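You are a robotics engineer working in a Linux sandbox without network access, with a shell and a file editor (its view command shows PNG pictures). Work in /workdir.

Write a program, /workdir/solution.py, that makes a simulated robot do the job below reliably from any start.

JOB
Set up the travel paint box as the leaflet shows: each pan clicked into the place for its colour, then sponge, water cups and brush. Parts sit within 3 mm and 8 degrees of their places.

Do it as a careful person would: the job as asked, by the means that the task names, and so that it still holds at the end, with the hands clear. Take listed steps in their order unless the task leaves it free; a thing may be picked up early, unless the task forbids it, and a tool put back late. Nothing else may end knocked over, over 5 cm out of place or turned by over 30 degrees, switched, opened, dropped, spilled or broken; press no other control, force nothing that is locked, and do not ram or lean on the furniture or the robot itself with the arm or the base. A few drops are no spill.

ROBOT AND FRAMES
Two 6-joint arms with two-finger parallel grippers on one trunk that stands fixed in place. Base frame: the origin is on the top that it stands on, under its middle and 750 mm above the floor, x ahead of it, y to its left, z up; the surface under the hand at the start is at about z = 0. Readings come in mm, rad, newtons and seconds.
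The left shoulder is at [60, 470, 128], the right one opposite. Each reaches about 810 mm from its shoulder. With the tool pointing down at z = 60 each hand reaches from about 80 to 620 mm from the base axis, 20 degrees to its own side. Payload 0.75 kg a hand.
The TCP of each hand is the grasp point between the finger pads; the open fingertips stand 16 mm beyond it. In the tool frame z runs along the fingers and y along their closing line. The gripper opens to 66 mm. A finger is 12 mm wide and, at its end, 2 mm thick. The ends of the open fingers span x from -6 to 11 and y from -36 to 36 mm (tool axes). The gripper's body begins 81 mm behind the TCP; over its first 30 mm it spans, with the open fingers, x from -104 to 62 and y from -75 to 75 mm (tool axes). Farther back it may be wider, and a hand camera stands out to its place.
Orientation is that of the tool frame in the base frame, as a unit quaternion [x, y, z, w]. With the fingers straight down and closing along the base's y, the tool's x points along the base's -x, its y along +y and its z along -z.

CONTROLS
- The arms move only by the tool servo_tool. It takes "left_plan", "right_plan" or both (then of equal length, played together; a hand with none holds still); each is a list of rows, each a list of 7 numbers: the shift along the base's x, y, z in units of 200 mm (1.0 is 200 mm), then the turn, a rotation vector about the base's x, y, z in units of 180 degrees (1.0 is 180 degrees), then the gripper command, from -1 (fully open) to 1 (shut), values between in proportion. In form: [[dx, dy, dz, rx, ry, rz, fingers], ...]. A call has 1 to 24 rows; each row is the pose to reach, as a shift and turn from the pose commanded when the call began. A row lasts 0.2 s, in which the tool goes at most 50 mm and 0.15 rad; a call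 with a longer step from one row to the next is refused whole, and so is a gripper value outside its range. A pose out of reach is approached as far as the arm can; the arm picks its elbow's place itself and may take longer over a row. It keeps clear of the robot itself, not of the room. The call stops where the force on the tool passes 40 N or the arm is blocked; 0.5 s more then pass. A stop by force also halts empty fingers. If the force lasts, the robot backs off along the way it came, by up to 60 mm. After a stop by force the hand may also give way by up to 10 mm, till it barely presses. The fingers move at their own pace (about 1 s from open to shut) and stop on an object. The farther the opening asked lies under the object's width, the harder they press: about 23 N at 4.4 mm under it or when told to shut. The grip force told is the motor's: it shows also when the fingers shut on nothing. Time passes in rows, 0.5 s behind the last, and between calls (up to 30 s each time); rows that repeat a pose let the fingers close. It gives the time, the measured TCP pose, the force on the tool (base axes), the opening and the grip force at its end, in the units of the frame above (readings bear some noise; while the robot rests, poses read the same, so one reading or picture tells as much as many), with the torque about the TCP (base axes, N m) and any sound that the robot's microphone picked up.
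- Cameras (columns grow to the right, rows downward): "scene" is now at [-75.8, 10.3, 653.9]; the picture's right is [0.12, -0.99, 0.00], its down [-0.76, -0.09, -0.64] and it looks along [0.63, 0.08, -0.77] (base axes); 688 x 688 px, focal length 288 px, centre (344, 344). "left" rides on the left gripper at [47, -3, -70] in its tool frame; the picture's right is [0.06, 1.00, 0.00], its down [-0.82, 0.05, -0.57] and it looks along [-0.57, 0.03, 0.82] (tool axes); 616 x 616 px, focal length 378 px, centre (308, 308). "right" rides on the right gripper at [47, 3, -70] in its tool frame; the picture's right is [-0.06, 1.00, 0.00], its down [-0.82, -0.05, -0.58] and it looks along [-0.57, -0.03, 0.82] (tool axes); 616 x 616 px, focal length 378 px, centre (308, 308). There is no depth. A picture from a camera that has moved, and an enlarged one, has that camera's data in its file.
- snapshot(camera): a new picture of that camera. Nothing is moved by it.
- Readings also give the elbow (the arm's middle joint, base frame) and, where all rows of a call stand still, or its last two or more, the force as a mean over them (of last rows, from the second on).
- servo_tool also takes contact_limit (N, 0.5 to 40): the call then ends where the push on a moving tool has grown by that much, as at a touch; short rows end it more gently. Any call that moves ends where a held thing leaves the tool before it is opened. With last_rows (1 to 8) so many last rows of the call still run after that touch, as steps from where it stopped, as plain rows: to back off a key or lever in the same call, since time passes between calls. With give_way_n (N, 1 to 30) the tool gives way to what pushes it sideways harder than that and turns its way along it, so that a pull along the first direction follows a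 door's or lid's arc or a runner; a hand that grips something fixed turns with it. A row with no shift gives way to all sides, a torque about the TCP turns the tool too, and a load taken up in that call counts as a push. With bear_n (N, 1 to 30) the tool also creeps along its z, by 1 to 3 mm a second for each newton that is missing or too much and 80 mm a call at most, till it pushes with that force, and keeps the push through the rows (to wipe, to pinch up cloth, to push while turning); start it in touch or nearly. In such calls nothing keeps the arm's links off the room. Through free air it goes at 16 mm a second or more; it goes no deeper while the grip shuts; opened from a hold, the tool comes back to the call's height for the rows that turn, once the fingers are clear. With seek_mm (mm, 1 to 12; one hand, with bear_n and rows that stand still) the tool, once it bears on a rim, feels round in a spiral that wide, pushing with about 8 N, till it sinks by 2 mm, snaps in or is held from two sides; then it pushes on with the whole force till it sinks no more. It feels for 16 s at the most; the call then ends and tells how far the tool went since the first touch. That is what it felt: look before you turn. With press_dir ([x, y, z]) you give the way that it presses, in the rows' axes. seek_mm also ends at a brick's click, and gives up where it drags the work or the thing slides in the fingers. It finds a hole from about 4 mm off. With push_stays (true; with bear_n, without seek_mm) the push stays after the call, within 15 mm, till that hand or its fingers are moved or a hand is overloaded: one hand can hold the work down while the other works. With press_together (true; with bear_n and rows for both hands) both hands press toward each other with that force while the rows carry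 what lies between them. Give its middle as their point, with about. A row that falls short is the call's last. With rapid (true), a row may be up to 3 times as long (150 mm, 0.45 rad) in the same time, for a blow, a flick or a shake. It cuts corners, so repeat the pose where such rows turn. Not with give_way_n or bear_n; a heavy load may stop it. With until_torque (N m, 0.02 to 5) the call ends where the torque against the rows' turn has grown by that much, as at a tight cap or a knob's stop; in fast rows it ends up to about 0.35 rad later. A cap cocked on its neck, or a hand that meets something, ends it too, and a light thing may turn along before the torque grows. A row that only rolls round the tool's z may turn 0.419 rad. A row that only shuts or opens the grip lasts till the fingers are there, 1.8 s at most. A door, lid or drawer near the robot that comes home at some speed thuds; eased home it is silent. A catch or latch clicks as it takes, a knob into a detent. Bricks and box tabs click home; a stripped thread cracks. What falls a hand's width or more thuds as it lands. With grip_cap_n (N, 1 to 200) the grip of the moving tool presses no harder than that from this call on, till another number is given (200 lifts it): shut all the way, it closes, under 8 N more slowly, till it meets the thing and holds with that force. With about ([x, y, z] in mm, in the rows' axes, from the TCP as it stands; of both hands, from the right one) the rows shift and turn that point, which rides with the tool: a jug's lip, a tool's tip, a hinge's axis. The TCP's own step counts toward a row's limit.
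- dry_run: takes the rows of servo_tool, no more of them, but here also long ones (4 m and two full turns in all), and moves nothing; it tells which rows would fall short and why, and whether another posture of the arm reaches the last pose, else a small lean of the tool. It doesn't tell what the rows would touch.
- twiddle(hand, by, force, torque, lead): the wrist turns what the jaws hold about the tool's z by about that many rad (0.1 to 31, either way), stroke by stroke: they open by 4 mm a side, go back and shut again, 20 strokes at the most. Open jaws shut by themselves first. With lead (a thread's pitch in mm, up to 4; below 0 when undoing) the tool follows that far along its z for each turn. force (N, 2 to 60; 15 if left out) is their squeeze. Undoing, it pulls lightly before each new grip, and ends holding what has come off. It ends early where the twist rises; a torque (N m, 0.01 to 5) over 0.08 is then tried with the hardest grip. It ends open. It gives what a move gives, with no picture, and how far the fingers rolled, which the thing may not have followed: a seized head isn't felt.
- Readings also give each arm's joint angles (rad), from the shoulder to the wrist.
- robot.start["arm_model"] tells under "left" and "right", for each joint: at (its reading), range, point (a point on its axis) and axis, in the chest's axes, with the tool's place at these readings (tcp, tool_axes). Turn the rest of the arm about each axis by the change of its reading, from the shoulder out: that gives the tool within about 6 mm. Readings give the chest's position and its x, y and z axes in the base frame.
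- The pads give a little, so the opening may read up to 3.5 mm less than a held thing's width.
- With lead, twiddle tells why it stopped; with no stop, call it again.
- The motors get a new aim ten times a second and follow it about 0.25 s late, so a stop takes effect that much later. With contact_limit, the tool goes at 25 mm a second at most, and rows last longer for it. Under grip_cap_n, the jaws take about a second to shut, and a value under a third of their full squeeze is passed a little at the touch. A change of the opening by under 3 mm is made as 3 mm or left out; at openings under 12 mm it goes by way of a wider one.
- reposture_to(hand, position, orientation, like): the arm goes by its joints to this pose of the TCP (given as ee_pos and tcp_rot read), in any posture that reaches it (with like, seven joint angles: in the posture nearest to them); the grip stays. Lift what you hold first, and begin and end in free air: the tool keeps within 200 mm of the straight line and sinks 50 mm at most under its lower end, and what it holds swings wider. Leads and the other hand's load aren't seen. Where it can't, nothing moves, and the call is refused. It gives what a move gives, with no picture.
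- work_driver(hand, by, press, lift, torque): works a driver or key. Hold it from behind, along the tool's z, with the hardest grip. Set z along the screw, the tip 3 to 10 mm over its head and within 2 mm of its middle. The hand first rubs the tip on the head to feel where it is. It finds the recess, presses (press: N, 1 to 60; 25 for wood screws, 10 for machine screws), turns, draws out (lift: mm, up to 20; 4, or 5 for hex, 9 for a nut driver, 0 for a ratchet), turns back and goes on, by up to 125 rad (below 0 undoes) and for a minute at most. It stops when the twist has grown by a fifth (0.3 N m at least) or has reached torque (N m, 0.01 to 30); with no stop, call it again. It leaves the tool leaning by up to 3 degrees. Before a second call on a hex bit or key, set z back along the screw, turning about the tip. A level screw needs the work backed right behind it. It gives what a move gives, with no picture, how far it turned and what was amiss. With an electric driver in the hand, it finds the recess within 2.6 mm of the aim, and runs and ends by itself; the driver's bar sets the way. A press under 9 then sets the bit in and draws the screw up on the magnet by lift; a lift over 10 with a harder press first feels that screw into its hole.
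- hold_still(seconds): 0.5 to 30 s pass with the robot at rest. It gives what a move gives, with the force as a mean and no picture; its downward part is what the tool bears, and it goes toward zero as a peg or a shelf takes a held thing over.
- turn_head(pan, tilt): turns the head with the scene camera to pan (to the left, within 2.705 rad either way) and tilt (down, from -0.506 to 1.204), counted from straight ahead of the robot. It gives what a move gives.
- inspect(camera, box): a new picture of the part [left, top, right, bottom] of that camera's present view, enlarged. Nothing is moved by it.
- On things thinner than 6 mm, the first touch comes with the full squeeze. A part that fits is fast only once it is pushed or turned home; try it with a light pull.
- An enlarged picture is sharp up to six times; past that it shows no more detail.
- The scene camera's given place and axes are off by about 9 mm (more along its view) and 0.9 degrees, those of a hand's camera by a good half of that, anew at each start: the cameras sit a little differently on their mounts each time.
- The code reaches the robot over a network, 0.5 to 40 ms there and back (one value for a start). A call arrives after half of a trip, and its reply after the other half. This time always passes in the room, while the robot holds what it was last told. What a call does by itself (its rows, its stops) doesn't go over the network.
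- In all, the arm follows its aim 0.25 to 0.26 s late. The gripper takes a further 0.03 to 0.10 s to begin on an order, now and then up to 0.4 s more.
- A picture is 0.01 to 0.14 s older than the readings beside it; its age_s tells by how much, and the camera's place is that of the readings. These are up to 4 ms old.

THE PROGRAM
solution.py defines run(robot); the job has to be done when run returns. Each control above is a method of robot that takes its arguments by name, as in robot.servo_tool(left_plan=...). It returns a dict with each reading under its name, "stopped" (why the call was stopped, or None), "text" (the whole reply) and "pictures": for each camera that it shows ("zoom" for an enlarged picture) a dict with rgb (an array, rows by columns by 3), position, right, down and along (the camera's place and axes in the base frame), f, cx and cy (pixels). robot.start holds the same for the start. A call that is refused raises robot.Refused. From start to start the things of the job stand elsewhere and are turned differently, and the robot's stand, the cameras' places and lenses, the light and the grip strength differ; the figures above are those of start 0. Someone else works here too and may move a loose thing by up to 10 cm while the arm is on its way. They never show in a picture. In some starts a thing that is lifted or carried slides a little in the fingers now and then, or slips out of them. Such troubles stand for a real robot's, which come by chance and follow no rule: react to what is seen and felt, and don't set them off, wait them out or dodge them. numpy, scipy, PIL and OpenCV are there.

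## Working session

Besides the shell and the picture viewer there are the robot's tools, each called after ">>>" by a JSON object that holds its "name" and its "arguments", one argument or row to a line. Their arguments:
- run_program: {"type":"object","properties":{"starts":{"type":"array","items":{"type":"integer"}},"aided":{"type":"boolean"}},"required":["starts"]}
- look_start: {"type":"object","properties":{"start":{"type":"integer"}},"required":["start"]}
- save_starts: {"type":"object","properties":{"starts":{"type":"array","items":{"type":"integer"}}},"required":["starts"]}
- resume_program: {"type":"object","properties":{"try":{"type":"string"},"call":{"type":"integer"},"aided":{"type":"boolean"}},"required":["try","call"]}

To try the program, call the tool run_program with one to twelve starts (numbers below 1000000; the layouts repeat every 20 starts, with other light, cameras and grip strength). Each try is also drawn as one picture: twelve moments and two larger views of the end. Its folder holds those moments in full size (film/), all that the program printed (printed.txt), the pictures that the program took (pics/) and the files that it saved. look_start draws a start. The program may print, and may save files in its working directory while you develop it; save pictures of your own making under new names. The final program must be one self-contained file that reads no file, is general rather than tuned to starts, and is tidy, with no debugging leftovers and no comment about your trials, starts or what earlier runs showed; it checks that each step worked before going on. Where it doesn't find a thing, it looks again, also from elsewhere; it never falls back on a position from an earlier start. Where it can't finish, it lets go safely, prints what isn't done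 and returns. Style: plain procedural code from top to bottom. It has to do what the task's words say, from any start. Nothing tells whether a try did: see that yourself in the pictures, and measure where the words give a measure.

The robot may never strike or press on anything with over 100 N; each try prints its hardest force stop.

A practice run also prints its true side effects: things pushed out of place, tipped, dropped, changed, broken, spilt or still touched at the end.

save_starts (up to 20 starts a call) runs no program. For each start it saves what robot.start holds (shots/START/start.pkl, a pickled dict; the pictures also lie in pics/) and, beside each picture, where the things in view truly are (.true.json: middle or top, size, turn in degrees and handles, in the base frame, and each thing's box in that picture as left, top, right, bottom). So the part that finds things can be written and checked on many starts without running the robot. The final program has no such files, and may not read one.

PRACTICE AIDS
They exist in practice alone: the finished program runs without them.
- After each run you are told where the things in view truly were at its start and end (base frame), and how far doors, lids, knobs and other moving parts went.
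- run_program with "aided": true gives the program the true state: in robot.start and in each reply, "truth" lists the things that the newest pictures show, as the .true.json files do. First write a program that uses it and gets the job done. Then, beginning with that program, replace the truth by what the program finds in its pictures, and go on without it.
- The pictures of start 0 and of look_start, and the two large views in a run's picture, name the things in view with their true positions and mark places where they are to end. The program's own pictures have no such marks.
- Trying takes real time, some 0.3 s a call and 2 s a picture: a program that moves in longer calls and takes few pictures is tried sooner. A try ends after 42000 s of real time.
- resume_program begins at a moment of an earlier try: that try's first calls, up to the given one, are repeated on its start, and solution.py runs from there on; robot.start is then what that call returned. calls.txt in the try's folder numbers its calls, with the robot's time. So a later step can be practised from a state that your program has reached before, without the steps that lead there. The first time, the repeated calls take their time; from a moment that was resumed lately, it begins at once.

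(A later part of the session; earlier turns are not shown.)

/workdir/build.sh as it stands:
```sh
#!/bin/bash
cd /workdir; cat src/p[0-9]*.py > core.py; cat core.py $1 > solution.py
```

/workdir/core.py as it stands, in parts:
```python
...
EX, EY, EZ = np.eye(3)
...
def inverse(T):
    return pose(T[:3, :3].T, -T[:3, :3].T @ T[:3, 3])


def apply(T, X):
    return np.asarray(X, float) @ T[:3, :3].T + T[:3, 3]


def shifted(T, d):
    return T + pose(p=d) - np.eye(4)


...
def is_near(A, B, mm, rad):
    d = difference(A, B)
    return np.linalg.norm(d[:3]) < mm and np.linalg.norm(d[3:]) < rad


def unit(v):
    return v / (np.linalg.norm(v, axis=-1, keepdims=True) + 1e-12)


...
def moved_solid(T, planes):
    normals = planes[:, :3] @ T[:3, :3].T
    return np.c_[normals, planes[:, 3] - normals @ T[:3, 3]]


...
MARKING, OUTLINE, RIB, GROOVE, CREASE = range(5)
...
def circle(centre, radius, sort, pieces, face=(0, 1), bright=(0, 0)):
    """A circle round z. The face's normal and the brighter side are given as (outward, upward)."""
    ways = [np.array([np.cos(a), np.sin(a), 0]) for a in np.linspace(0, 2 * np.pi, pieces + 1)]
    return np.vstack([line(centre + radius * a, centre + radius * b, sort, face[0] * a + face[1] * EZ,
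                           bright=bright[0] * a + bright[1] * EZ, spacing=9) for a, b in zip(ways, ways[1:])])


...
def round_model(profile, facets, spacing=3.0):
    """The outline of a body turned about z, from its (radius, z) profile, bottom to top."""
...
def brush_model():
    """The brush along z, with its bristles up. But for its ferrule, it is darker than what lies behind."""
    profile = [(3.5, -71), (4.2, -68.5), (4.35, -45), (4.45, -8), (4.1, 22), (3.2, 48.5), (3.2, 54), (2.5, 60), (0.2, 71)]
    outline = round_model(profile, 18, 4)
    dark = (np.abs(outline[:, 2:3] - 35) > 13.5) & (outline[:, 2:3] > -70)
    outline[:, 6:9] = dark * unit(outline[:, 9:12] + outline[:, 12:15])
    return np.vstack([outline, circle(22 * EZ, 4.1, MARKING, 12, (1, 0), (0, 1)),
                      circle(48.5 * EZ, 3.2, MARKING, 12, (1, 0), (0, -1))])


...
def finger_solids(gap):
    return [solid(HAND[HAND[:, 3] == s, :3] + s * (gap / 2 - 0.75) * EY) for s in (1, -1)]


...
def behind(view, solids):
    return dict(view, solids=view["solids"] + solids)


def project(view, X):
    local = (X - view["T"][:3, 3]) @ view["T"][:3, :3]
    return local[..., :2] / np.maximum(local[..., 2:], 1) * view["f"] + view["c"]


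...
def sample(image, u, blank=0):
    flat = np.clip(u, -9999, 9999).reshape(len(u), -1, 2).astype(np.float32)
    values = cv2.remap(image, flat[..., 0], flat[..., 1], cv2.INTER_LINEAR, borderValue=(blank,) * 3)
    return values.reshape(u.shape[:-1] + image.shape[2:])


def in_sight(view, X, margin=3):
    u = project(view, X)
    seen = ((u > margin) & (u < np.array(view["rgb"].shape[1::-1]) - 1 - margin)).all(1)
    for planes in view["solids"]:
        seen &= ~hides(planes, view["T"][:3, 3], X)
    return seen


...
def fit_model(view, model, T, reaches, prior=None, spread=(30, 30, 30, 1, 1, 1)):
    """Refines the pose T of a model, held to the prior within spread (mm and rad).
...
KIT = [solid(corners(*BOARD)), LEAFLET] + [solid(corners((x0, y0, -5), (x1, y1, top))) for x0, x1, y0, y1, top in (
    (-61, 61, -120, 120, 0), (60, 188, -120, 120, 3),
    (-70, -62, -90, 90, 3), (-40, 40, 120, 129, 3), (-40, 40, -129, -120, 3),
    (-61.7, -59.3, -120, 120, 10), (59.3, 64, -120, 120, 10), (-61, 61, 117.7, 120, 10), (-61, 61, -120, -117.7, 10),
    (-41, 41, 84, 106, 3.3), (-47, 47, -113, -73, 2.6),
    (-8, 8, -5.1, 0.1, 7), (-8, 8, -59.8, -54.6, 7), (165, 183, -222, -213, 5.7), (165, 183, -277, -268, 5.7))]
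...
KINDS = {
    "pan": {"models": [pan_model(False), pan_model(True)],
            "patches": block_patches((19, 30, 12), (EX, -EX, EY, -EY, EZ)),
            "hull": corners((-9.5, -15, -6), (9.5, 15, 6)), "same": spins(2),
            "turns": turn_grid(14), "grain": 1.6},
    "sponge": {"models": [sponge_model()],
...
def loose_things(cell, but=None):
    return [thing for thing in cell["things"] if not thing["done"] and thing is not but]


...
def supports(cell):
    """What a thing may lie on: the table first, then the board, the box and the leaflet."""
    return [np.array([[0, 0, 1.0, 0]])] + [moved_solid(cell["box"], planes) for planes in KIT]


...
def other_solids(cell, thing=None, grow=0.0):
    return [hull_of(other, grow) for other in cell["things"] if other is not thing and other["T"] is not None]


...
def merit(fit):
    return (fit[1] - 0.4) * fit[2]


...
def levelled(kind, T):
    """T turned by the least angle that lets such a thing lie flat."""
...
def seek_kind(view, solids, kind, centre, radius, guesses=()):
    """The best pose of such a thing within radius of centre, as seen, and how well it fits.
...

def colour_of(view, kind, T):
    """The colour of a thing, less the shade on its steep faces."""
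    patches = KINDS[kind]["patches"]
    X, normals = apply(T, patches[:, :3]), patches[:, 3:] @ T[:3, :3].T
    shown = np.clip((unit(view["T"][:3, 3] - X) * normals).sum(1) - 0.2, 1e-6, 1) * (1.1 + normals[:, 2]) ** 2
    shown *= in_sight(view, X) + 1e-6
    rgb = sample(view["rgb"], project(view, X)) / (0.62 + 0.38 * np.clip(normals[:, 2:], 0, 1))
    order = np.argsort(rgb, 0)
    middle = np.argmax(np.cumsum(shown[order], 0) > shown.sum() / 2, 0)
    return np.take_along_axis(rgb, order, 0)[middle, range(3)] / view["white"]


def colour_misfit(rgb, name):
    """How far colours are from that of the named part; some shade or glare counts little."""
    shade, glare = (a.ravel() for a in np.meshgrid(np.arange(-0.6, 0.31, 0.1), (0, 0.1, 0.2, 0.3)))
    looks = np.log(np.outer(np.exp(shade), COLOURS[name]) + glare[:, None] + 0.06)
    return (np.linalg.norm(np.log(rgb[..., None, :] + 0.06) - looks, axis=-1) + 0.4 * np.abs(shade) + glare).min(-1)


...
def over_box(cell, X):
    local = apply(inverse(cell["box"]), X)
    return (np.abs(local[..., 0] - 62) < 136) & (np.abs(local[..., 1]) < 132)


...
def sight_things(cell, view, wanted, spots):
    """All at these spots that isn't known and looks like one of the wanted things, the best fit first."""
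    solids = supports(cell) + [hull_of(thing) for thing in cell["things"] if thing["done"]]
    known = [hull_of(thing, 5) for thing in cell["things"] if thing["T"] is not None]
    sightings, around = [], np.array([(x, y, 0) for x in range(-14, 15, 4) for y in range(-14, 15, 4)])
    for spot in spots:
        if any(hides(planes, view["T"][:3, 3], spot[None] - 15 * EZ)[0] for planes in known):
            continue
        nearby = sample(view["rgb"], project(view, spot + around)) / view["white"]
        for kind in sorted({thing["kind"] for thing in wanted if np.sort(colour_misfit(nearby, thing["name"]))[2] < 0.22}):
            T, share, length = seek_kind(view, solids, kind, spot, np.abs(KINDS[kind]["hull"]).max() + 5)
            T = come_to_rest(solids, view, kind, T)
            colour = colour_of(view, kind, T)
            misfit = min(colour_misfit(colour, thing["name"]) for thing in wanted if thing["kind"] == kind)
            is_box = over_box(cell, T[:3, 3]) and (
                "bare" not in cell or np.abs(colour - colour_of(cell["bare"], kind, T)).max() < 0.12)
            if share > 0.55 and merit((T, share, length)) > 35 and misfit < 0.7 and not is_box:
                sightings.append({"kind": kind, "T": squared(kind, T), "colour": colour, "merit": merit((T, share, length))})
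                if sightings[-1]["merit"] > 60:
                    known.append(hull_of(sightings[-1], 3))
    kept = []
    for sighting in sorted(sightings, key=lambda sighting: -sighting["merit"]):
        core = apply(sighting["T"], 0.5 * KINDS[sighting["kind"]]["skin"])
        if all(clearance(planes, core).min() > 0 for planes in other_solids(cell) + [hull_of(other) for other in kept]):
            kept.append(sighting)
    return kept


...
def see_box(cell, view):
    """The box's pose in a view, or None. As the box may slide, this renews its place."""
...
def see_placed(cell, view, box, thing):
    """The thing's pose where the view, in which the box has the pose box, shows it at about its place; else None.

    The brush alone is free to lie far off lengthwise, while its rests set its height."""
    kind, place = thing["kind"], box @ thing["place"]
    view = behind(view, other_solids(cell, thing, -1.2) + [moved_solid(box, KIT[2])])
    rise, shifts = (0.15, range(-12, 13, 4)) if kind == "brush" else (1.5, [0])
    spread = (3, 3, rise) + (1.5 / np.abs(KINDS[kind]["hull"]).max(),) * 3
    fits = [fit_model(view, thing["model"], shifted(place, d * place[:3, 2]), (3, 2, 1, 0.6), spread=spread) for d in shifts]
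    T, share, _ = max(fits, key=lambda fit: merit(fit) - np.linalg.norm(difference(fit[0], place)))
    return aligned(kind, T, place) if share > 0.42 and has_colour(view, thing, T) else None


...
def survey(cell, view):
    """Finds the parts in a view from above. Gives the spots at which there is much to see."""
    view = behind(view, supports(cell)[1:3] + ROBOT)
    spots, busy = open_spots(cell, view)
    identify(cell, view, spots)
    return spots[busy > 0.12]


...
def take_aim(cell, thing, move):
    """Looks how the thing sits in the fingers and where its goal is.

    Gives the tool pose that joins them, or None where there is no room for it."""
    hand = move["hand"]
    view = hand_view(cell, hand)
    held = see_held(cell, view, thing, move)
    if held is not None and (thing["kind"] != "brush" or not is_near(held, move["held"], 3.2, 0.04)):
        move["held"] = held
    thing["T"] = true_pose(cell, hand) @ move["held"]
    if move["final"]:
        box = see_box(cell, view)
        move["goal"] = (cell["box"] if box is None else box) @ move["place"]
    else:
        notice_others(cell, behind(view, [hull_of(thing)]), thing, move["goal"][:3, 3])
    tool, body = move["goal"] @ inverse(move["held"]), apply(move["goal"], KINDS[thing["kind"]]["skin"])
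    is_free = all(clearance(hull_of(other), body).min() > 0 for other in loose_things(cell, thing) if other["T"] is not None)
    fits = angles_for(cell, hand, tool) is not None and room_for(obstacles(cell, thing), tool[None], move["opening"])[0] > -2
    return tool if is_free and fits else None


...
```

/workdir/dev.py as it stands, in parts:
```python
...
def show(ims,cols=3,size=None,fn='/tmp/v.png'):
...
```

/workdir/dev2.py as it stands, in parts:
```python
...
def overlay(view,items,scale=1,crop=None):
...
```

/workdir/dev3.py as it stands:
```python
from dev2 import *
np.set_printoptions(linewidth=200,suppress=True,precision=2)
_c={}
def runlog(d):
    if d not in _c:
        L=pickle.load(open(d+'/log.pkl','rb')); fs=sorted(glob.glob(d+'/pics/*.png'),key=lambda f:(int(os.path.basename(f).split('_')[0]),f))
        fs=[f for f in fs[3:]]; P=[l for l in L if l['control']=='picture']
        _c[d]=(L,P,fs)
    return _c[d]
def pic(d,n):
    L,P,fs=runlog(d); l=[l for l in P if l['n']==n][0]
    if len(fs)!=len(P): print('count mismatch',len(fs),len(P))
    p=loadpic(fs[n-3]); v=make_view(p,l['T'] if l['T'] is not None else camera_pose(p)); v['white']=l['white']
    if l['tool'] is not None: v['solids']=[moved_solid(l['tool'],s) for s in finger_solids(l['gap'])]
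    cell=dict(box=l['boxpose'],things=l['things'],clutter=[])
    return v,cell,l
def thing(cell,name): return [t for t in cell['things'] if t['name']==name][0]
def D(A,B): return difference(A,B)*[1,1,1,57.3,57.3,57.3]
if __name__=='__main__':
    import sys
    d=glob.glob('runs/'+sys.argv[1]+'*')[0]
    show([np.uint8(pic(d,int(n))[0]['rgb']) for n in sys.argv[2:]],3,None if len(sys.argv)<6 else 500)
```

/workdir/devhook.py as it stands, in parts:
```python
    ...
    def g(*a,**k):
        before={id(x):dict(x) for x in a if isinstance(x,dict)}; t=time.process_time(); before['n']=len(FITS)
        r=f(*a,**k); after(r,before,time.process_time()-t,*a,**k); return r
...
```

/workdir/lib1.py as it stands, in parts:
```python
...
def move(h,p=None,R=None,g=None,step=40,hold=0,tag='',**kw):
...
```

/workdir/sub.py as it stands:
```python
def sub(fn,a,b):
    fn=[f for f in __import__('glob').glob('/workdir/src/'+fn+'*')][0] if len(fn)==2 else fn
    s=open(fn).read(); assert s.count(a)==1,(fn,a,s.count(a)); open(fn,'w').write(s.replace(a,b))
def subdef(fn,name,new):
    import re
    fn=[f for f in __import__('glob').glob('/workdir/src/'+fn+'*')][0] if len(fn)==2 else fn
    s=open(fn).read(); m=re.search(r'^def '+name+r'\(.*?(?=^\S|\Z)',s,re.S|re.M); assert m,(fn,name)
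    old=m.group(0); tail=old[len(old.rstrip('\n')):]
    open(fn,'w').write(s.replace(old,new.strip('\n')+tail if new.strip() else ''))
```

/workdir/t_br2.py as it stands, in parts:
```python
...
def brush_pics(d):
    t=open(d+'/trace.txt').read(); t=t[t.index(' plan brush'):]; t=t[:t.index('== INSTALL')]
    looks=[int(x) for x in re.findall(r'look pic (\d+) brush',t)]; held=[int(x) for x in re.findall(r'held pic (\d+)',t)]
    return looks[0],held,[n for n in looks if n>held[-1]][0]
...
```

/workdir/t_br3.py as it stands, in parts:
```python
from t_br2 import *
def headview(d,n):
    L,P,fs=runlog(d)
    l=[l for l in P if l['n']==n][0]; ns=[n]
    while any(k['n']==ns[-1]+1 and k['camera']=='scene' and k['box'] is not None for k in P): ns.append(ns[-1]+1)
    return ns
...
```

```bash
cd /workdir && show(){ echo "#### $1 $2"; awk -v n=" plan $2" 'index($0,n)==1{f=1} f{print} f&&/== INSTALL/{exit}' runs/019_start$1/trace.txt | grep -v "travel [a-z]* True\|box \[\|clutter\|  gap " | cut -c1-${3:-125}; }; show 55 black; show 55 green | tail -28; show 59 teal | tail -28; show 56 white | tail -24
```

```text
#### 55 black
 plan black  cpu 0 call 206 t=439
    look pic 66 black moved [ 1.   0.4  0.3 -1.1  3.5 -0.6] at [188.6 -26.2  16.8] tilt 41 share 0.97 len 163 col 0.21
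        move True [-0.3 -0.9 -0.3 -0.  -0.  -0.1] F [-0.6 -0.9  1.1] z 34
        move True [ 0.  -0.5  0.3 -0.   0.2  0.1] F [ 0.1  0.8 -1.6] z 58
  PICK black left w19 o32 tilt 33>10 final cost 3.5 gap 18.1
    held pic 67 [ 0.7  0.2  1.6  0.3  4.  -0.1] share 0.79 len 133 gap 18.1
        move True [ 0.1  0.3 -0.4  0.3  0.2 -0. ] F [ 2.3 -4.7  0.7] z 52
    held pic 68 [ 1.1  0.1 -0.1  0.4  2.9 -0.5] share 0.90 len 130 gap 18.1
        move True [-0.9 -0.2  3.5 -0.3 -0.1  0. ] F [ 0.9 -0.7  9.1] z 39
        move True [-0.1 -0.1 -1.1 -0.   0.2 -0.2] F [ 0.7 -0.7 -2.6] z 78
      seated? black False [-1.6  0.4  1.8 -0.3  8.6 -0.2] share 0.93 len 214 col 0.15
    look pic 69 black moved [-0.4  0.7 -1.3  0.5 -0.4 -0.4] at [266.7  39.1  23. ] tilt 0 share 0.81 len 183 col 0.15
      seated? black False [-1.6  0.5  1.7  0.8  7.5 -0.3] share 0.97 len 169 col 0.10
    look pic 70 black moved [   0.4   -0.3    0.4   -0.8    0.5 -177.2] at [267.2  38.8  23.4] tilt 1 share 0.87 len 196 col 
  CLICK black False
 plan black  cpu 0 call 223 t=472
      seated? black False [-1.6  0.3  2.  -0.   8.6 -0.3] share 0.93 len 212 col 0.19
    look pic 71 black moved [ -1.2   0.    0.4   1.   -0.2 176.9] at [265.9  38.8  23.8] tilt 0 share 0.75 len 200 col 0.15
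        move True [ 0.3  1.3 -0.2 -0.   0.1  0.1] F [ 0.  -0.7  1.9] z 43
        move True [-0.3  0.5 -2.1  0.1  0.1  0.1] F [ 0.4 -1.3 -2.6] z 68
  PICK black left w19 o32 tilt 0>0 final cost 0.3 gap 18.1
    held pic 72 [-0.2  0.1 -1.1  0.1  9.1 -0.3] share 0.91 len 158 gap 18.1
        move True [ 0.9 -0.   1.4 -0.2  0.2  0.1] F [ 2.2 -6.2 -1. ] z 50
    held pic 73 [-0.1  0.1 -1.2  0.2  9.2 -0.2] share 0.93 len 158 gap 18.1
        move True [ 0.1 -0.1  1.8 -0.2 -0.3 -0. ] F [-1.3  0.5 10.5] z 39
        move True [-1.7 -0.7 -0.3  0.   0.1  0. ] F [-0.3  0.3 -2.2] z 76
      seated? black True [ 0.5 -0.3  0.8 -0.  -0.1 -0. ] share 0.95 len 193 col 0.19
    look pic 74 black SEATED
      seated? black True [ 0.4  0.   0.9  1.   0.2 -0.3] share 0.96 len 167 col 0.05
    look pic 75 black SEATED
        move True [ 0.7 -1.   1.1  0.  -0.   0. ] F [ 0.9 -0.9 10.5] z 44
        push 14 True F [-0.2 -0.9 18.8] [-0.2  0.4 -0.2 -0.   0.  -0.2]
      !! call 242 t=507 stopped None heard snap
        push 22 True F [-0.4 -0.7 27. ] [-0.4  0.2 -1.3 -0.1  0.1 -0.2]
        move True [ 0.3 -0.1 -0.4 -0.5 -0.1  0.2] F [ 0.8 -2.5 -2.7] z 69
  CLICK black True
== INSTALL black True cpu 5 real 712
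  PICK green right w30 o43 tilt 11>10 final cost 5.8 gap 29.1
    held pic 101 [-0.6 -0.  -3.3 -0.3 -0.3  0.1] share 0.92 len 154 gap 29.1
        move True [-1.  -0.8 -2.6 -0.2  0.1  0.3] F [1.1 1.9 2. ] z 44
    held pic 102 [-0.6 -0.  -3.2 -0.1 -0.2  0.1] share 0.96 len 154 gap 29.1
        move True [-0.   0.3  4.1  0.3 -0.2 -0.2] F [ 0.5  0.5 15.1] z 32
        move True [-0.7 -0.8 -1.6 -0.3  0.1  0. ] F [-2.4 -7.4 -1.2] z 44
    held pic 103 [-0.5 -0.  -3.4 -0.2 -0.3  0.1] share 0.93 len 154 gap 29.1
        move True [-0.6 -0.   4.4  0.2 -0.2  0. ] F [ 0.  -2.5  8.6] z 32
        move True [-0.6  0.5 -0.2 -0.2 -0.   0.3] F [-2.9 -8.5 -1. ] z 44
    held pic 104 [-0.6 -0.  -3.2 -0.2 -0.2  0. ] share 0.94 len 163 gap 29.1
        move True [-0.4  0.4  4.4  0.2 -0.  -0.3] F [-2.8 -8.8  5. ] z 32
        move True [-1.9  0.5 -2.9 -0.1  0.2 -0. ] F [-1.2 -1.6  0.5] z 44
    held pic 105 [-0.6 -0.  -3.4  0.1 -0.  -0.1] share 0.96 len 176 gap 29.1
        move True [ 0.2  0.8  4.6  0.  -0.  -0.2] F [-0.1 -0.5 14.1] z 32
        move True [ 1.2  3.8  8.7  0.6 -0.5  0.2] F [2.3 5.9 0.4] z 43
    held pic 106 [-0.5 -0.  -3.6  0.1 -0.  -0.1] share 0.95 len 179 gap 29.1
        move True [-0.5 -0.3  4.5  0.3  0.1 -0.3] F [ 1.4  2.5 12.4] z 32
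        move True [-0.9 -0.5  1.3  0.1 -0.  -0. ] F [ 0.5  0.2 -2.9] z 71
      seated? green True [ 0.2 -0.   1.1  0.4  0.4 -0.6] share 0.95 len 156 col 0.23
    look pic 107 green SEATED
      seated? green True [ 0.2 -0.   1.2  1.1 -0.3 -0.4] share 0.94 len 176 col 0.18
    look pic 108 green SEATED
        move True [ 0.5 -1.4  1.7 -0.1 -0.1 -0.1] F [-0.1  0.5  9.8] z 43
      !! call 354 t=709 stopped None heard snap
        push 14 True F [ 1.7 -2.1 20.1] [-0.5  0.2 -1.2 -0.   0.  -0. ]
        move True [-1.5 -0.  -0.5 -0.2  0.  -0.1] F [-1. -1. -2.] z 68
  CLICK green True
== INSTALL green True cpu 10 real 938
  PICK teal left w30 o43 tilt 18>20 final cost 4.7 gap 29.1
    held pic 89 [ 2.4  0.  -2.7  0.1  0.8 -0.1] share 0.95 len 165 gap 29.1
        move True [-0.2  0.1  0.4 -0.   0.3  0.1] F [ 1.7 -1.1  1.2] z 43
    held pic 90 [ 2.4  0.  -2.7  0.1  0.9 -0.1] share 0.95 len 165 gap 29.1
        move True [-0.3 -0.1  4.1  0.1 -0.1 -0.2] F [-0.5 -1.1 15.3] z 32
        move True [ 0.5 -1.2 -0.4  0.2 -0.  -0.1] F [-0.4  0.8 -2.1] z 44
    held pic 91 [ 2.5  0.  -2.7  0.1  1.  -0.1] share 0.95 len 165 gap 29.1
        move True [ 0.8 -0.7  3.9  0.1 -0.1 -0.1] F [ 0.1 -3.3 15.6] z 32
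        move True [-0.3 -0.5  0.6  0.   0.1  0.1] F [ 0.4  0.4 -3.2] z 44
    held pic 92 [ 2.4  0.  -2.7  0.1  1.  -0.1] share 0.95 len 165 gap 29.1
        move True [-0.1 -0.4  4.2 -0.   0.  -0.1] F [ 0.  -1.  17.2] z 32
        move True [-0.6  0.3 -0.8  0.1 -0.1 -0. ] F [-0.4 -0.7 -2.9] z 43
    held pic 93 [ 2.4  0.  -2.7  0.1  0.9 -0.1] share 0.94 len 165 gap 29.1
        move True [-0.2 -0.7  4.2 -0.2  0.1  0. ] F [ 0.8 -2.6 18. ] z 32
        move True [-0.4 -0.8 -0.7 -0.3 -0.   0.1] F [ 0.   0.2 -2.2] z 44
    held pic 94 [ 2.4  0.  -2.7  0.1  1.  -0.1] share 0.95 len 165 gap 29.1
        move True [ 0.4 -0.8  4.2  0.1 -0.1 -0.2] F [-0.1 -1.5 16.2] z 32
        move True [ 1.2 -0.8 -0.2  0.2 -0.3  0. ] F [ 0.  -0.1 -3. ] z 71
      seated? teal True [ 0.3 -0.3  1.2 -0.8  0.4 -0.7] share 0.98 len 182 col 0.19
    look pic 95 teal SEATED
      seated? teal True [ 0.5 -0.1  1.4  0.9  0.2 -0.6] share 0.95 len 176 col 0.32
    look pic 96 teal SEATED
        move True [ 0.2 -0.7  1.9 -0.1  0.  -0.2] F [-0.4 -0.7 12.3] z 43
      !! call 333 t=729 stopped None heard snap
        push 14 True F [ 0.5 -3.1 15.5] [ 0.   0.2 -0.7  0.   0.   0.2]
        move True [-0.3  1.3 -0.  -0.2  0.1 -0.1] F [-0.7 -0.3 -2.4] z 68
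  CLICK teal True
== INSTALL teal True cpu 13 real 943
    held pic 59 [-0.3 -0.1 -0.3 -0.5 -1.4  0.3] share 0.84 len 143 gap 29.0
        move True [0.1 0.9 0.1 0.1 0.1 0. ] F [ 0.5 -1.1  1.9] z 48
    held pic 60 [-0.2 -0.1 -0.5 -0.3 -0.3  0.2] share 0.88 len 145 gap 29.0
        move True [ 1.7 -1.2  5.8 -0.4 -0.2  0.2] F [-0.3  2.2 13.1] z 36
        move True [ 1.1  0.2 -1.   0.1  0.1 -0. ] F [ 1.3 -0.5 -2.8] z 48
    held pic 61 [-0.2 -0.1 -0.6 -0.2  0.5 -0. ] share 0.88 len 145 gap 29.0
        move True [ 1.2 -0.5  5.5 -0.3 -0.2 -0. ] F [-2.5  4.  16.8] z 36
        move True [ 1.5 -0.6 -1.6 -0.  -0.1 -0.1] F [-0.6 -0.1 -2.4] z 48
    held pic 62 [-0.1 -0.1 -0.7 -0.4  1.4  0. ] share 0.87 len 143 gap 29.0
        move True [ 0.9 -0.4  5.1 -0.  -0.1 -0.1] F [-1.4  3.6 15.7] z 36
        move True [-0.2  0.4  0.9 -0.2  0.1  0.4] F [ 0.8 -1.1 -2.7] z 48
    held pic 63 [-0.1 -0.1 -0.9 -0.3  0.3  0.1] share 0.85 len 143 gap 29.0
        move True [ 0.5  0.3  2.9 -0.1 -0.4 -0.2] F [0.  1.5 8.7] z 36
        move True [-0.5  0.6 -0.3  0.  -0.  -0.1] F [-0.3 -0.8 -2.7] z 71
      seated? white True [ 0.3  0.2  1.7  0.8 -0.2 -0.3] share 0.92 len 157 col 0.07
    look pic 64 white SEATED
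      seated? white True [ 0.3 -0.   1.7  0.9 -0.6 -0.3] share 0.90 len 132 col 0.13
    look pic 65 white SEATED
        move True [ 0.1  0.2  1.7 -0.2 -0.3 -0.2] F [-1.6  2.7  5.6] z 43
      !! call 205 t=445 stopped None heard snap
        push 14 True F [-1.3  1.6 17.3] [-0.3  0.2 -1.3  0.1  0.1 -0. ]
        move True [-0.6  0.5 -0.2  0.2 -0.2 -0.2] F [ 0.2  0.2 -2. ] z 68
  CLICK white True
== INSTALL white True cpu 2 real 645
```

```bash
cd /workdir && export OMP_NUM_THREADS=1 OPENBLAS_NUM_THREADS=1 && cat > t_br5.py <<'E'
from dev3 import *
import re
Z=[-70,-69,-68,-66,-62,-55,-45,-35,-25,-15,-5,5,15,20,24,27,30,33,38,43,47,50,53,56,59,62,65,68]; R=[]; ims=[]; F=[]
prof=[(3.5,-71),(4.2,-68.5),(4.35,-45),(4.45,-8),(4.1,22),(3.2,48.5),(3.2,54),(2.5,60),(0.2,71)]
for d in sorted(glob.glob('runs/01[89]_*')):
    t=open(d+'/trace.txt').read(); t=t[t.index(' plan brush'):]
    for n in [int(x) for x in re.findall(r'look pic (\d+) brush',t)]:
        v,cell,l=pic(d,n); th=thing(cell,'brush')
        if th['T'] is None: continue
        if th['T'][0,3]>400: 
            T0=shifted(th['T'],(28.1-th['T'][2,3])*EZ); T,q,L=fit_model(v,th['model'],levelled('brush',T0),(6,4,3,2,1,.6),spread=(5,5,.3,.01,.1,.1)); tag='stand'
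        else:
            box=see_box(cell,v); T=see_placed(cell,v,box,th); tag='box'
            if T is None: continue
        eye=v['T'][:3,3]; row=[]
        for z in Z:
            r0=np.interp(z,[p[1] for p in prof],[p[0] for p in prof])
            c=apply(T,(0,0,z)); a=unit(np.cross(T[:3,2],c-eye)); s=np.arange(-6,6.01,.04)
            if not in_sight(v,c+np.outer((-6,6),a)).all(): row.append(np.nan); continue
            p=sample(v['rgb'],project(v,c+s[:,None,None]*a+np.linspace(-.4,.4,5)[:,None]*T[:3,2])).mean(1); g=np.linalg.norm(np.gradient(gaussian_filter1d(p,4,axis=0),axis=0),axis=1)
            e=[s[m][np.argmax(g[m])] for m in (np.abs(s+r0)<.9,np.abs(s-r0)<.9)]; row.append((e[1]-e[0])/2)
        R.append((tag,row))
        if len(ims)<3 and tag=='stand' and len(R)%3==1: ims.append(overlay(v,[(th['model'],T,(0,255,0))],2)[:900,400:830])
print('z    ',*['%5d'%z for z in Z]); print('model',*['%5.2f'%np.interp(z,[p[1] for p in prof],[p[0] for p in prof]) for z in Z])
for tag in ('stand','box'):
    A=np.array([r for t,r in R if t==tag]); print('%5s'%tag,*['%5.2f'%x for x in np.nanmedian(A,0)]); print('  mad',*['%5.2f'%x for x in np.nanmedian(np.abs(A-np.nanmedian(A,0)),0)]); print('    n',*['%5d'%x for x in np.isfinite(A).sum(0)])
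show(ims,3)
E
timeout 550 python t_br5.py 2>&1 | grep -v Warn
```

```text
z       -70   -69   -68   -66   -62   -55   -45   -35   -25   -15    -5     5    15    20    24    27    30    33    38    43    47    50    53    56    59    62    65    68
model  3.78  4.06  4.20  4.22  4.24  4.29  4.35  4.38  4.40  4.43  4.42  4.30  4.18  4.12  4.03  3.93  3.83  3.73  3.56  3.39  3.25  3.20  3.20  2.97  2.62  2.08  1.45  0.83
stand  4.22  4.30  4.26  4.26  4.46  4.50  4.20  3.92  4.18  4.44  4.62  4.26  4.09  4.08  3.84  4.20  3.96  3.58  3.37  3.47  3.13  2.98  3.38  3.15  2.79  2.30  1.58  0.94
  mad  0.15  0.03  0.07  0.28  0.26  0.36  0.24  0.26  0.22  0.14  0.10  0.20  0.11  0.10  0.16  0.12  0.10  0.06  0.22  0.15  0.22  0.18  0.05  0.06  0.06  0.08  0.05  0.08
    n    18    18    18    19    19    19    19    19    19    17    15    16    18    18    18    18    18    18    18    18    18    18    18    18    18    18    18    18
  box  4.20  4.40  4.44  4.46  4.44  4.60  4.56  4.58  4.54  4.58  4.68  4.50  4.50  4.48  4.10  4.14  4.08  3.56  3.68  3.48  3.30  3.04  3.36  3.12  2.76  2.26  1.54  0.74
  mad  0.10  0.10  0.06  0.08  0.14  0.04  0.02  0.04  0.02  0.06  0.18  0.06  0.10  0.06  0.22  0.18  0.08  0.04  0.16  0.14  0.12  0.16  0.06  0.08  0.08  0.06  0.06  0.08
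    n    29    29    29    29    29    29    29    29    29    29    29    29    29    29    29    29    29    29    29    29    27    27    25    23    23    23    23    23
```

View /tmp/v.png

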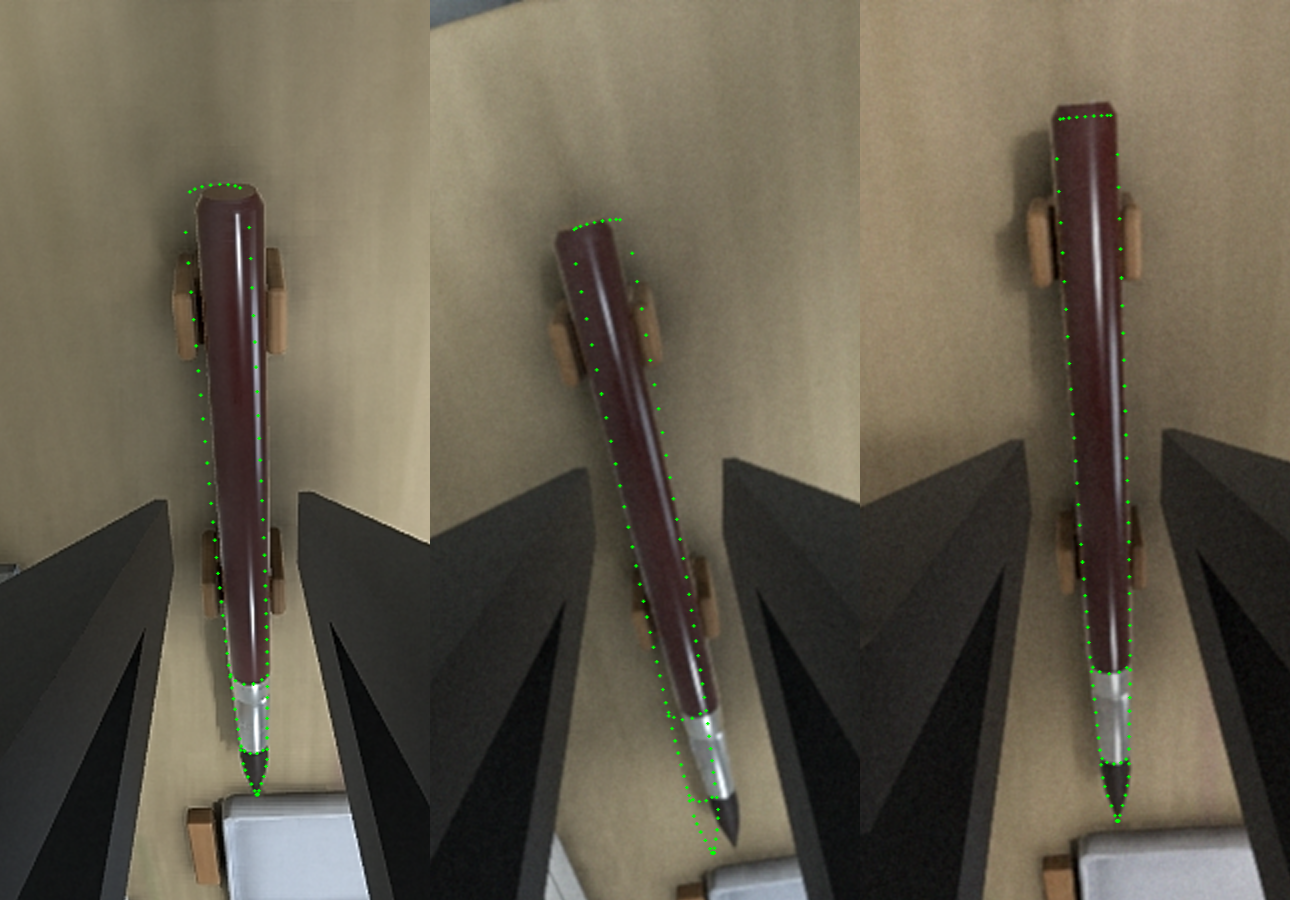

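```bash
cd /workdir && export OMP_NUM_THREADS=1 OPENBLAS_NUM_THREADS=1 && cat > t_br6.py <<'E'
from dev3 import *
import re,core
def mk(profile,rf):
    outline = round_model(profile, 18, 4)
    dark = (np.abs(outline[:, 2:3] - 35) > 13.5) & (outline[:, 2:3] > -70)
    outline[:, 6:9] = dark * unit(outline[:, 9:12] + outline[:, 12:15])
    return np.vstack([outline, circle(22 * EZ, rf, MARKING, 12, (1, 0), (0, 1)), circle(48.5 * EZ, 3.2, MARKING, 12, (1, 0), (0, -1))])
Ms=[brush_model(),
 mk([(3.5,-71),(4.4,-69),(4.5,-45),(4.5,-8),(4.4,22),(4.1,22.1),(4.1,30),(3.7,31),(3.2,48.5),(3.3,53),(2.7,59.3),(1.5,65),(0.2,71)],4.3),
 mk([(3.5,-71),(4.45,-69.5),(4.55,-8),(4.45,22),(4.1,22.1),(4.1,30),(3.7,31),(3.2,48.5),(3.3,53),(2.7,59.3),(1.5,65),(0.2,71)],4.4)]
res={k:[[] for M in Ms] for k in ('stand','box','head','held')}
for d in sorted(glob.glob('runs/01[89]_*')):
    t=open(d+'/trace.txt').read(); t=t[t.index(' plan brush'):]; L,P,fs=runlog(d)
    looks=[int(x) for x in re.findall(r'look pic (\d+) brush',t)]; heldp=[int(x) for x in re.findall(r'held pic (\d+)',t)]
    headn=[l['n'] for l in P if l['n']>looks[-1] and l['camera']=='scene'][:1]
    yh={}
    for n in headn+[looks[0],looks[-1]]+heldp:
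        v,cell,l=pic(d,n); th=thing(cell,'brush')
        for i,M in enumerate(Ms):
            th['model']=M; KINDS['brush']['models']=[M]
            if n in heldp:
                if 'move' not in l: continue
                m=l['move']; vv=dict(v,T=l['mount'],solids=finger_solids(l['gap']))
                T,q,Ln=fit_model(vv,M,m['meant'],3*np.array([2,1.2,.7,.4,.3]),m['meant'],(3,.4,3,.02,.3,.02)); e=D(T,m['meant']); res['held'][i].append((q,e[0],e[2],e[4]))
            elif n==looks[0]:
                T,q,Ln=seek_kind(v,supports(cell),'brush',th['T'][:3,3],14,[th['T']]); e=apply(inverse(cell['box']),T[:3,3]); res['stand'][i].append((q,e[0],e[1],e[2]))
            else:
                box=see_box(cell,v); Pl=box@th['place']; vb=behind(v,other_solids(cell,th,-1.2)+[moved_solid(box,KIT[2])])
                T,q,Ln=max((fit_model(vb,M,shifted(Pl,dy*Pl[:3,2]),(3,2,1,.6),spread=(3,3,.15,.02,.02,.02)) for dy in (-4,0,4)),key=merit); e=D(T,Pl)
                if n in headn: yh[i]=e[1]; res['head'][i].append((q,e[0],e[1],e[3]))
                else: res['box'][i].append((q,e[0],e[1]-yh[i],e[3]))
for k in res:
    for i in range(len(Ms)): A=np.array(res[k][i]); print(k,i,len(A),'mean',A.mean(0),'sd',A.std(0),'min share %.2f'%A[:,0].min())
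E
timeout 560 python t_br6.py 2>&1 | grep -v Warn
```

```text
stand 0 16 mean [   0.62  173.79 -213.18   10.  ] sd [0.06 1.19 1.03 0.54] min share 0.43
stand 1 16 mean [   0.6   173.78 -213.49   10.2 ] sd [0.07 1.22 0.97 0.9 ] min share 0.42
stand 2 16 mean [   0.6   173.72 -213.59   10.19] sd [0.06 1.25 0.72 1.08] min share 0.49
box 0 16 mean [ 0.68  0.06 -0.25  0.66] sd [0.05 0.44 0.49 0.41] min share 0.59
box 1 16 mean [ 0.58  0.14 -0.49  0.86] sd [0.04 0.43 0.16 0.48] min share 0.51
box 2 16 mean [ 0.56  0.14 -0.51  0.89] sd [0.04 0.43 0.2  0.49] min share 0.49
head 0 16 mean [0.57 0.26 0.47 0.63] sd [0.05 0.42 0.99 0.12] min share 0.48
head 1 16 mean [0.48 0.32 0.43 0.52] sd [0.04 0.37 1.   0.14] min share 0.40
head 2 16 mean [0.48 0.37 0.4  0.51] sd [0.03 0.29 1.   0.18] min share 0.38
held 0 26 mean [ 0.75 -0.1  -1.63  0.21] sd [0.06 0.87 1.24 0.71] min share 0.64
held 1 26 mean [ 0.7  -0.39 -0.63 -0.62] sd [0.06 1.   1.43 1.14] min share 0.60
held 2 26 mean [ 0.7  -0.44 -0.47 -0.76] sd [0.06 1.02 1.42 1.13] min share 0.60
```

```bash
cd /workdir && export OMP_NUM_THREADS=1 OPENBLAS_NUM_THREADS=1 && python - <<'E'
s=open('t_br6.py').read()
a=s.index('Ms=['); b=s.index('res={')
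s=s[:a]+'''old=[(3.5,-71),(4.2,-68.5),(4.35,-45),(4.45,-8)]; tip=[(3.2,48.5),(3.25,53),(2.7,59),(1.5,65),(0.2,71)]
Ms=[mk(old+[(4.1,22)]+tip,4.3), mk(old+[(4.25,22),(4.0,22.1),(4.0,30),(3.6,31)]+tip,4.3), mk([(3.5,-71),(4.3,-69),(4.4,-8),(4.25,22)]+tip,4.3), mk([(3.5,-71),(4.2,-69),(4.3,-8),(4.1,22)]+tip,4.3)]
'''+s[b:]
open('t_br6.py','w').write(s)
E
timeout 570 python t_br6.py 2>&1 | grep -v Warn
```

```text
stand 0 16 mean [   0.62  173.79 -213.29    9.96] sd [0.06 1.2  1.08 0.58] min share 0.43
stand 1 16 mean [   0.61  173.79 -213.36   10.  ] sd [0.06 1.2  0.95 0.58] min share 0.43
stand 2 16 mean [   0.64  173.73 -213.27    9.91] sd [0.04 1.26 1.08 0.55] min share 0.55
stand 3 16 mean [   0.69  173.73 -213.48   10.2 ] sd [0.04 1.25 0.93 0.61] min share 0.62
box 0 16 mean [ 0.68  0.05 -0.36  0.73] sd [0.05 0.44 0.26 0.4 ] min share 0.60
box 1 16 mean [ 0.66  0.07 -0.32  0.7 ] sd [0.05 0.43 0.33 0.4 ] min share 0.58
box 2 16 mean [ 0.68  0.06 -0.37  0.76] sd [0.05 0.43 0.26 0.41] min share 0.58
box 3 16 mean [ 0.75  0.01 -0.35  0.68] sd [0.05 0.43 0.28 0.4 ] min share 0.66
head 0 16 mean [0.57 0.26 0.44 0.62] sd [0.05 0.42 0.99 0.12] min share 0.48
head 1 16 mean [0.54 0.28 0.43 0.57] sd [0.05 0.41 0.99 0.11] min share 0.45
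head 2 16 mean [0.58 0.25 0.45 0.66] sd [0.05 0.43 0.99 0.13] min share 0.50
head 3 16 mean [0.65 0.26 0.44 0.64] sd [0.05 0.42 0.98 0.13] min share 0.56
held 0 26 mean [ 0.75 -0.14 -1.44  0.1 ] sd [0.05 0.88 1.26 0.71] min share 0.65
held 1 26 mean [ 0.73 -0.15 -1.42  0.1 ] sd [0.05 0.88 1.26 0.72] min share 0.63
held 2 26 mean [ 0.76 -0.2  -1.3  -0.03] sd [0.06 0.9  1.26 0.71] min share 0.66
held 3 26 mean [ 0.79 -0.03 -1.68  0.31] sd [0.05 0.85 1.24 0.6 ] min share 0.66
```

```bash
cd /workdir && export OMP_NUM_THREADS=1 OPENBLAS_NUM_THREADS=1 && python - <<'E'
from sub import *
sub('p2','''    profile = [(3.5, -71), (4.2, -68.5), (4.35, -45), (4.45, -8), (4.1, 22), (3.2, 48.5), (3.2, 54), (2.5, 60), (0.2, 71)]
''','''    profile = [(3.5, -71), (4.2, -69), (4.3, -8), (4.1, 22), (3.2, 48.5), (3.25, 53), (2.7, 59), (1.5, 65), (0.2, 71)]
''')
sub('p2','circle(22 * EZ, 4.1,','circle(22 * EZ, 4.3,')
sub('p9','is_near(held, move["held"], 3.2, 0.04)','is_near(held, move["held"], 4.2, 0.05)')
sub('p9','share > 0.42 and has_colour','share > 0.45 and has_colour')
subdef('p7','colour_of','''
def colour_of(view, kind, T):
    """The colour of a thing, less the shade on its steep faces; NaN where a pan shows only its bare bottom."""
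    patches = KINDS[kind]["patches"]
    X, normals = apply(T, patches[:, :3]), patches[:, 3:] @ T[:3, :3].T
    to_eye = (unit(view["T"][:3, 3] - X) * normals).sum(1)
    if to_eye.max() < 0.3:
        return np.full(3, np.nan)
    shown = np.clip(to_eye - 0.2, 1e-6, 1) * (1.1 + normals[:, 2]) ** 2 * (in_sight(view, X) + 1e-6)
    rgb = sample(view["rgb"], project(view, X)) / (0.62 + 0.38 * np.clip(normals[:, 2:], 0, 1))
    order = np.argsort(rgb, 0)
    middle = np.argmax(np.cumsum(shown[order], 0) > shown.sum() / 2, 0)
    return np.take_along_axis(rgb, order, 0)[middle, range(3)] / view["white"]
''')
sub('p7','''    return (np.linalg.norm(np.log(rgb[..., None, :] + 0.06) - looks, axis=-1) + 0.4 * np.abs(shade) + glare).min(-1)
''','''    misfits = np.linalg.norm(np.log(rgb[..., None, :] + 0.06) - looks, axis=-1) + 0.4 * np.abs(shade) + glare
    return np.nan_to_num(misfits.min(-1), nan=0.3)
''')
sub('p7','''        for kind in sorted({thing["kind"] for thing in wanted if np.sort(colour_misfit(nearby, thing["name"]))[2] < 0.22}):
''','''        for kind in sorted({kind for kind, name in looks if np.sort(colour_misfit(nearby, name))[2] < 0.22}):
''')
sub('p7','''    sightings, around = [],''','''    looks = {(thing["kind"], thing["name"]) for thing in wanted}
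    looks |= {("pan", "white") for thing in wanted if thing["kind"] == "pan"}
    sightings, around = [],''')
sub('p7','''            is_box = over_box(cell, T[:3, 3]) and (
                "bare" not in cell or np.abs(colour - colour_of(cell["bare"], kind, T)).max() < 0.12)
''','''            is_box = over_box(cell, T[:3, 3]) and not (
                "bare" in cell and np.abs(colour - colour_of(cell["bare"], kind, T)).max() > 0.12)
''')
E
./build.sh devhook.py; cat >> dev3.py <<'E'
E
python - <<'E'
s=open('/workdir/dev3.py').read()
if 'def headview' not in s:
    s=s.replace("def thing(cell","""def headview(d,last):
    L,P,fs=runlog(d); by={l['n']:l for l in P}; ns=[last]
    while ns[0]-1 in by and by[ns[0]-1]['camera']=='scene' and by[ns[0]-1]['box'] is not None and tuple(by[ns[0]-1]['box'][1::-1])<tuple(by[ns[0]]['box'][1::-1]): ns.insert(0,ns[0]-1)
    v,cell,l=pic(d,ns[0]); ys=sorted({by[n]['box'][1] for n in ns})
    v['rgb']=np.vstack([np.hstack([pic(d,n)[0]['rgb'] for n in ns if by[n]['box'][1]==y]) for y in ys])
    return v,pic(d,last)[1],ns
def bareview(d):
    L,P,fs=runlog(d); first=[l['n'] for l in P if l['camera']!='scene'][0]; v=headview(d,first-1)[0]
    c=pickle.load(open(d+'/cell.pkl','rb')); v['T']=c['head']['T']; v['white']=c['head']['white']; return v
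def thing(cell""",1)
    open('/workdir/dev3.py','w').write(s)
E
cat > t_s2.py <<'E'
from dev3 import *
import core,sys,time
_sk=core.seek_kind
def sk(v,s,k,c,r,g=()):
    f=_sk(v,s,k,c,r,g); print('   seek',k,c.round(),'->',f[0][:3,3].round(),'%.2f %.0f merit %.0f'%(f[1],f[2],merit(f)),colour_of(v,k,f[0])); return f
core.seek_kind=sk
for d,n in (('runs/019_start58',116),('runs/019_start54',126)):
    v,cell,ns=headview(d,n); cell['bare']=bareview(d); print(d,ns)
    for t in cell['things']: t['model']=KINDS[t['kind']]['models'][t['name']=='white']
    t0=time.time(); survey(cell,v); print([(t['name'],None if t['T'] is None else t['T'][:3,3].round()) for t in loose_things(cell)],time.time()-t0)
show([np.uint8(v['rgb'][200:1000,1100:2200])],1)
E
timeout 500 python t_s2.py
```

```text
runs/019_start58 [109, 110, 111, 112, 113, 114, 115, 116]
   seek pan [300.  35.  20.] -> [305.  37.  42.] 0.76 179 merit 64 [0.49 0.29 0.69]
   seek pan [238. -24.  20.] -> [255. -25.  34.] 0.50 126 merit 12 [0.32 0.32 0.33]
   seek pan [350. -23.  20.] -> [337. -13.  27.] 0.52 125 merit 15 [0.76 0.77 0.81]
   seek cup [383. -83.  20.] -> [378. -73.  27.] 0.92 219 merit 113 [0.57 0.8  0.97]
   seek cup [ 420. -227.   20.] -> [ 414. -213.   27.] 0.89 221 merit 108 [0.56 0.79 0.97]
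   seek pan [ 420. -227.   20.] -> [ 423. -217.   30.] 0.45 120 merit 5 [0.24 0.42 0.57]
   seek pan [238. 204.  20.] -> [262. 183.  27.] 0.57 144 merit 25 [0.78 0.81 0.84]
   seek pan [ 352. -279.   20.] -> [ 336. -290.    6.] 0.54 179 merit 25 [1.17 0.34 0.3 ]
   seek pan [413. -23.  20.] -> [399. -18.  14.] 0.66 43 merit 11 [0.57 0.59 0.6 ]
   seek pan [ 334. -332.   20.] -> [ 356. -319.   10.] 0.54 145 merit 20 [0.92 0.25 0.22]
   seek pan [ 241. -325.   20.] -> [ 225. -335.   24.] 0.64 51 merit 12 [1.08 0.82 0.56]
   seek pan [403.  28.  20.] -> [393.  15.  30.] 0.47 122 merit 9 [0.56 0.56 0.58]
   seek pan [353. 204.  20.] -> [348. 194.  17.] 0.55 91 merit 14 [0.73 0.73 0.76]
   seek pan [249. 160.  20.] -> [261. 150.  18.] 0.69 134 merit 39 [0.9  0.92 0.93]
   seek pan [ 335. -291.   20.] -> [ 347. -311.    2.] 0.63 75 merit 17 [nan nan nan]
   seek pan [292. 235.  20.] -> [303. 238.  19.] 0.84 263 merit 116 [0.21 0.38 0.87]
   seek pan [ 322. -343.   20.] -> [ 324. -328.   -5.] 0.63 81 merit 19 [0.71 0.28 0.25]
   seek brush [ 210. -337.   20.] -> [ 210. -311.    9.] 0.38 143 merit -3 [0.85 0.84 0.75]
   seek pan [ 210. -337.   20.] -> [ 233. -339.    6.] 0.51 150 merit 16 [1.67 1.87 1.78]
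   seek sponge [430. 314.  20.] -> [461. 329.  23.] 0.89 179 merit 88 [1.12 0.93 0.22]
   seek pan [254. 192.  20.] -> [262. 183.  27.] 0.58 144 merit 26 [0.81 0.83 0.86]
   seek pan [290. -17.  20.] -> [272. -29.   8.] 0.66 47 merit 12 [0.8  0.61 0.41]
   seek pan [299. -19.  20.] -> [311. -32.  23.] 0.51 103 merit 12 [0.75 0.56 0.39]
   seek pan [404.  88.  20.] -> [404.  74.  16.] 0.72 48 merit 15 [0.56 0.57 0.59]
   seek pan [422.  50.  20.] -> [408.  46.  11.] 0.78 41 merit 15 [0.57 0.58 0.59]
   seek pan [149.  81.  20.] -> [160.  70.   6.] 0.80 154 merit 62 [0.34 0.66 0.27]
   seek pan [365. 143.  20.] -> [354. 134.  16.] 0.53 82 merit 11 [0.81 0.83 0.84]
   seek pan [365.  31.  20.] -> [352.  39.  13.] 0.46 84 merit 5 [0.7  0.71 0.72]
   seek pan [467. 130.  20.] -> [462. 143.  21.] 0.61 57 merit 12 [0.85 0.86 0.88]
   seek pan [325. 178.  20.] -> [311. 184.  23.] 0.62 69 merit 15 [0.86 0.87 0.9 ]
   seek brush [ 315. -278.   20.] -> [ 305. -309.   29.] 0.40 143 merit 0 [0.75 0.28 0.25]
   seek pan [ 315. -278.   20.] -> [ 326. -292.    6.] 0.48 184 merit 16 [0.89 0.35 0.32]
   seek pan [364.  86.  20.] -> [351.  89.  13.] 0.54 86 merit 12 [0.73 0.73 0.74]
   seek pan [402. 148.  20.] -> [403. 132.  19.] 0.62 80 merit 17 [0.63 0.64 0.66]
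   seek pan [470. -24.  20.] -> [479.  -7.  35.] 0.64 63 merit 15 [1.23 0.9  0.58]
   seek brush [ 462. -181.   20.] -> [ 466. -125.   28.] 0.74 302 merit 102 [0.53 0.3  0.27]
   seek pan [464.  49.  20.] -> [465.  35.  17.] 0.58 58 merit 10 [0.85 0.86 0.88]
   seek pan [413. 200.  20.] -> [408. 193.  12.] 0.66 65 merit 17 [0.63 0.64 0.66]
   seek pan [ 210. -271.   20.] -> [ 218. -263.   30.] 0.41 78 merit 0 [0.62 0.61 0.55]
   seek pan [ 230. -292.   20.] -> [ 216. -298.   31.] 0.50 59 merit 6 [nan nan nan]
   seek pan [421. 127.  20.] -> [409. 133.  10.] 0.81 43 merit 18 [0.66 0.67 0.69]
   seek brush [ 462. -122.   20.] -> [ 466. -125.   28.] 0.74 302 merit 102 [0.53 0.3  0.27]
   seek pan [ 520. -119.   20.] -> [ 531. -109.   27.] 0.78 44 merit 17 [1.21 1.18 1.09]
   seek pan [ 264. -274.   20.] -> [ 252. -272.    3.] 0.46 49 merit 3 [0.52 0.52 0.48]
   seek pan [470. 202.  20.] -> [488. 182.  27.] 0.53 154 merit 20 [1.22 0.89 0.57]
   seek pan [ 191. -219.   20.] -> [ 195. -204.   19.] 0.50 143 merit 15 [0.91 0.77 0.55]
   seek pan [529. 159.  20.] -> [519. 139.  36.] 0.50 125 merit 13 [1.58 1.53 1.42]
   seek pan [317.   3.  20.] -> [338. -13.  26.] 0.52 125 merit 15 [0.76 0.77 0.81]
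   seek pan [520. 295.  20.] -> [515. 283.  18.] 0.50 130 merit 14 [1.26 1.22 1.12]
   seek cup [ 388. -221.   20.] -> [ 414. -213.   27.] 0.89 221 merit 108 [0.56 0.79 0.97]
   seek pan [192. 395.  20.] -> [197. 381.  13.] 0.52 77 merit 9 [0.84 0.72 0.53]
   seek pan [223.  -3.  20.] -> [232. -15.  28.] 0.52 161 merit 20 [0.52 0.52 0.51]
   seek pan [223. 180.  20.] -> [229. 162.  17.] 0.60 128 merit 25 [0.97 0.74 0.52]
[('green', array([160.,  70.,   6.])), ('blue', array([303., 238.,  19.])), ('sponge', array([461., 329.,  23.])), ('back cup', array([378., -73.,  27.])), ('front cup', array([ 414., -213.,   27.])), ('brush', array([ 466., -125.,   28.]))] 24.86249327659607
runs/019_start54 [119, 120, 121, 122, 123, 124, 125, 126]
   seek brush [ 469. -280.   20.] -> [ 419. -198.   -5.] 0.00 0 merit -0 [0.48 0.33 0.27]
   seek brush [ 458. -226.   20.] -> [ 420. -158.   -0.] 0.00 0 merit -0 [0.5  0.31 0.27]
   seek brush [ 208. -437.   20.] -> [ 211. -412.    5.] 0.35 139 merit -8 [0.67 0.67 0.66]
   seek brush [ 318. -442.   20.] -> [ 293. -477.   31.] 0.38 133 merit -3 [0.3  0.6  0.58]
   seek brush [ 333. -432.   20.] -> [ 294. -479.   29.] 0.38 134 merit -3 [0.3  0.6  0.58]
   seek brush [ 395. -224.   20.] -> [ 401. -154.   25.] 0.65 305 merit 76 [0.49 0.3  0.27]
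[('brush', array([ 401., -154.,   25.]))] 2.729154348373413
```

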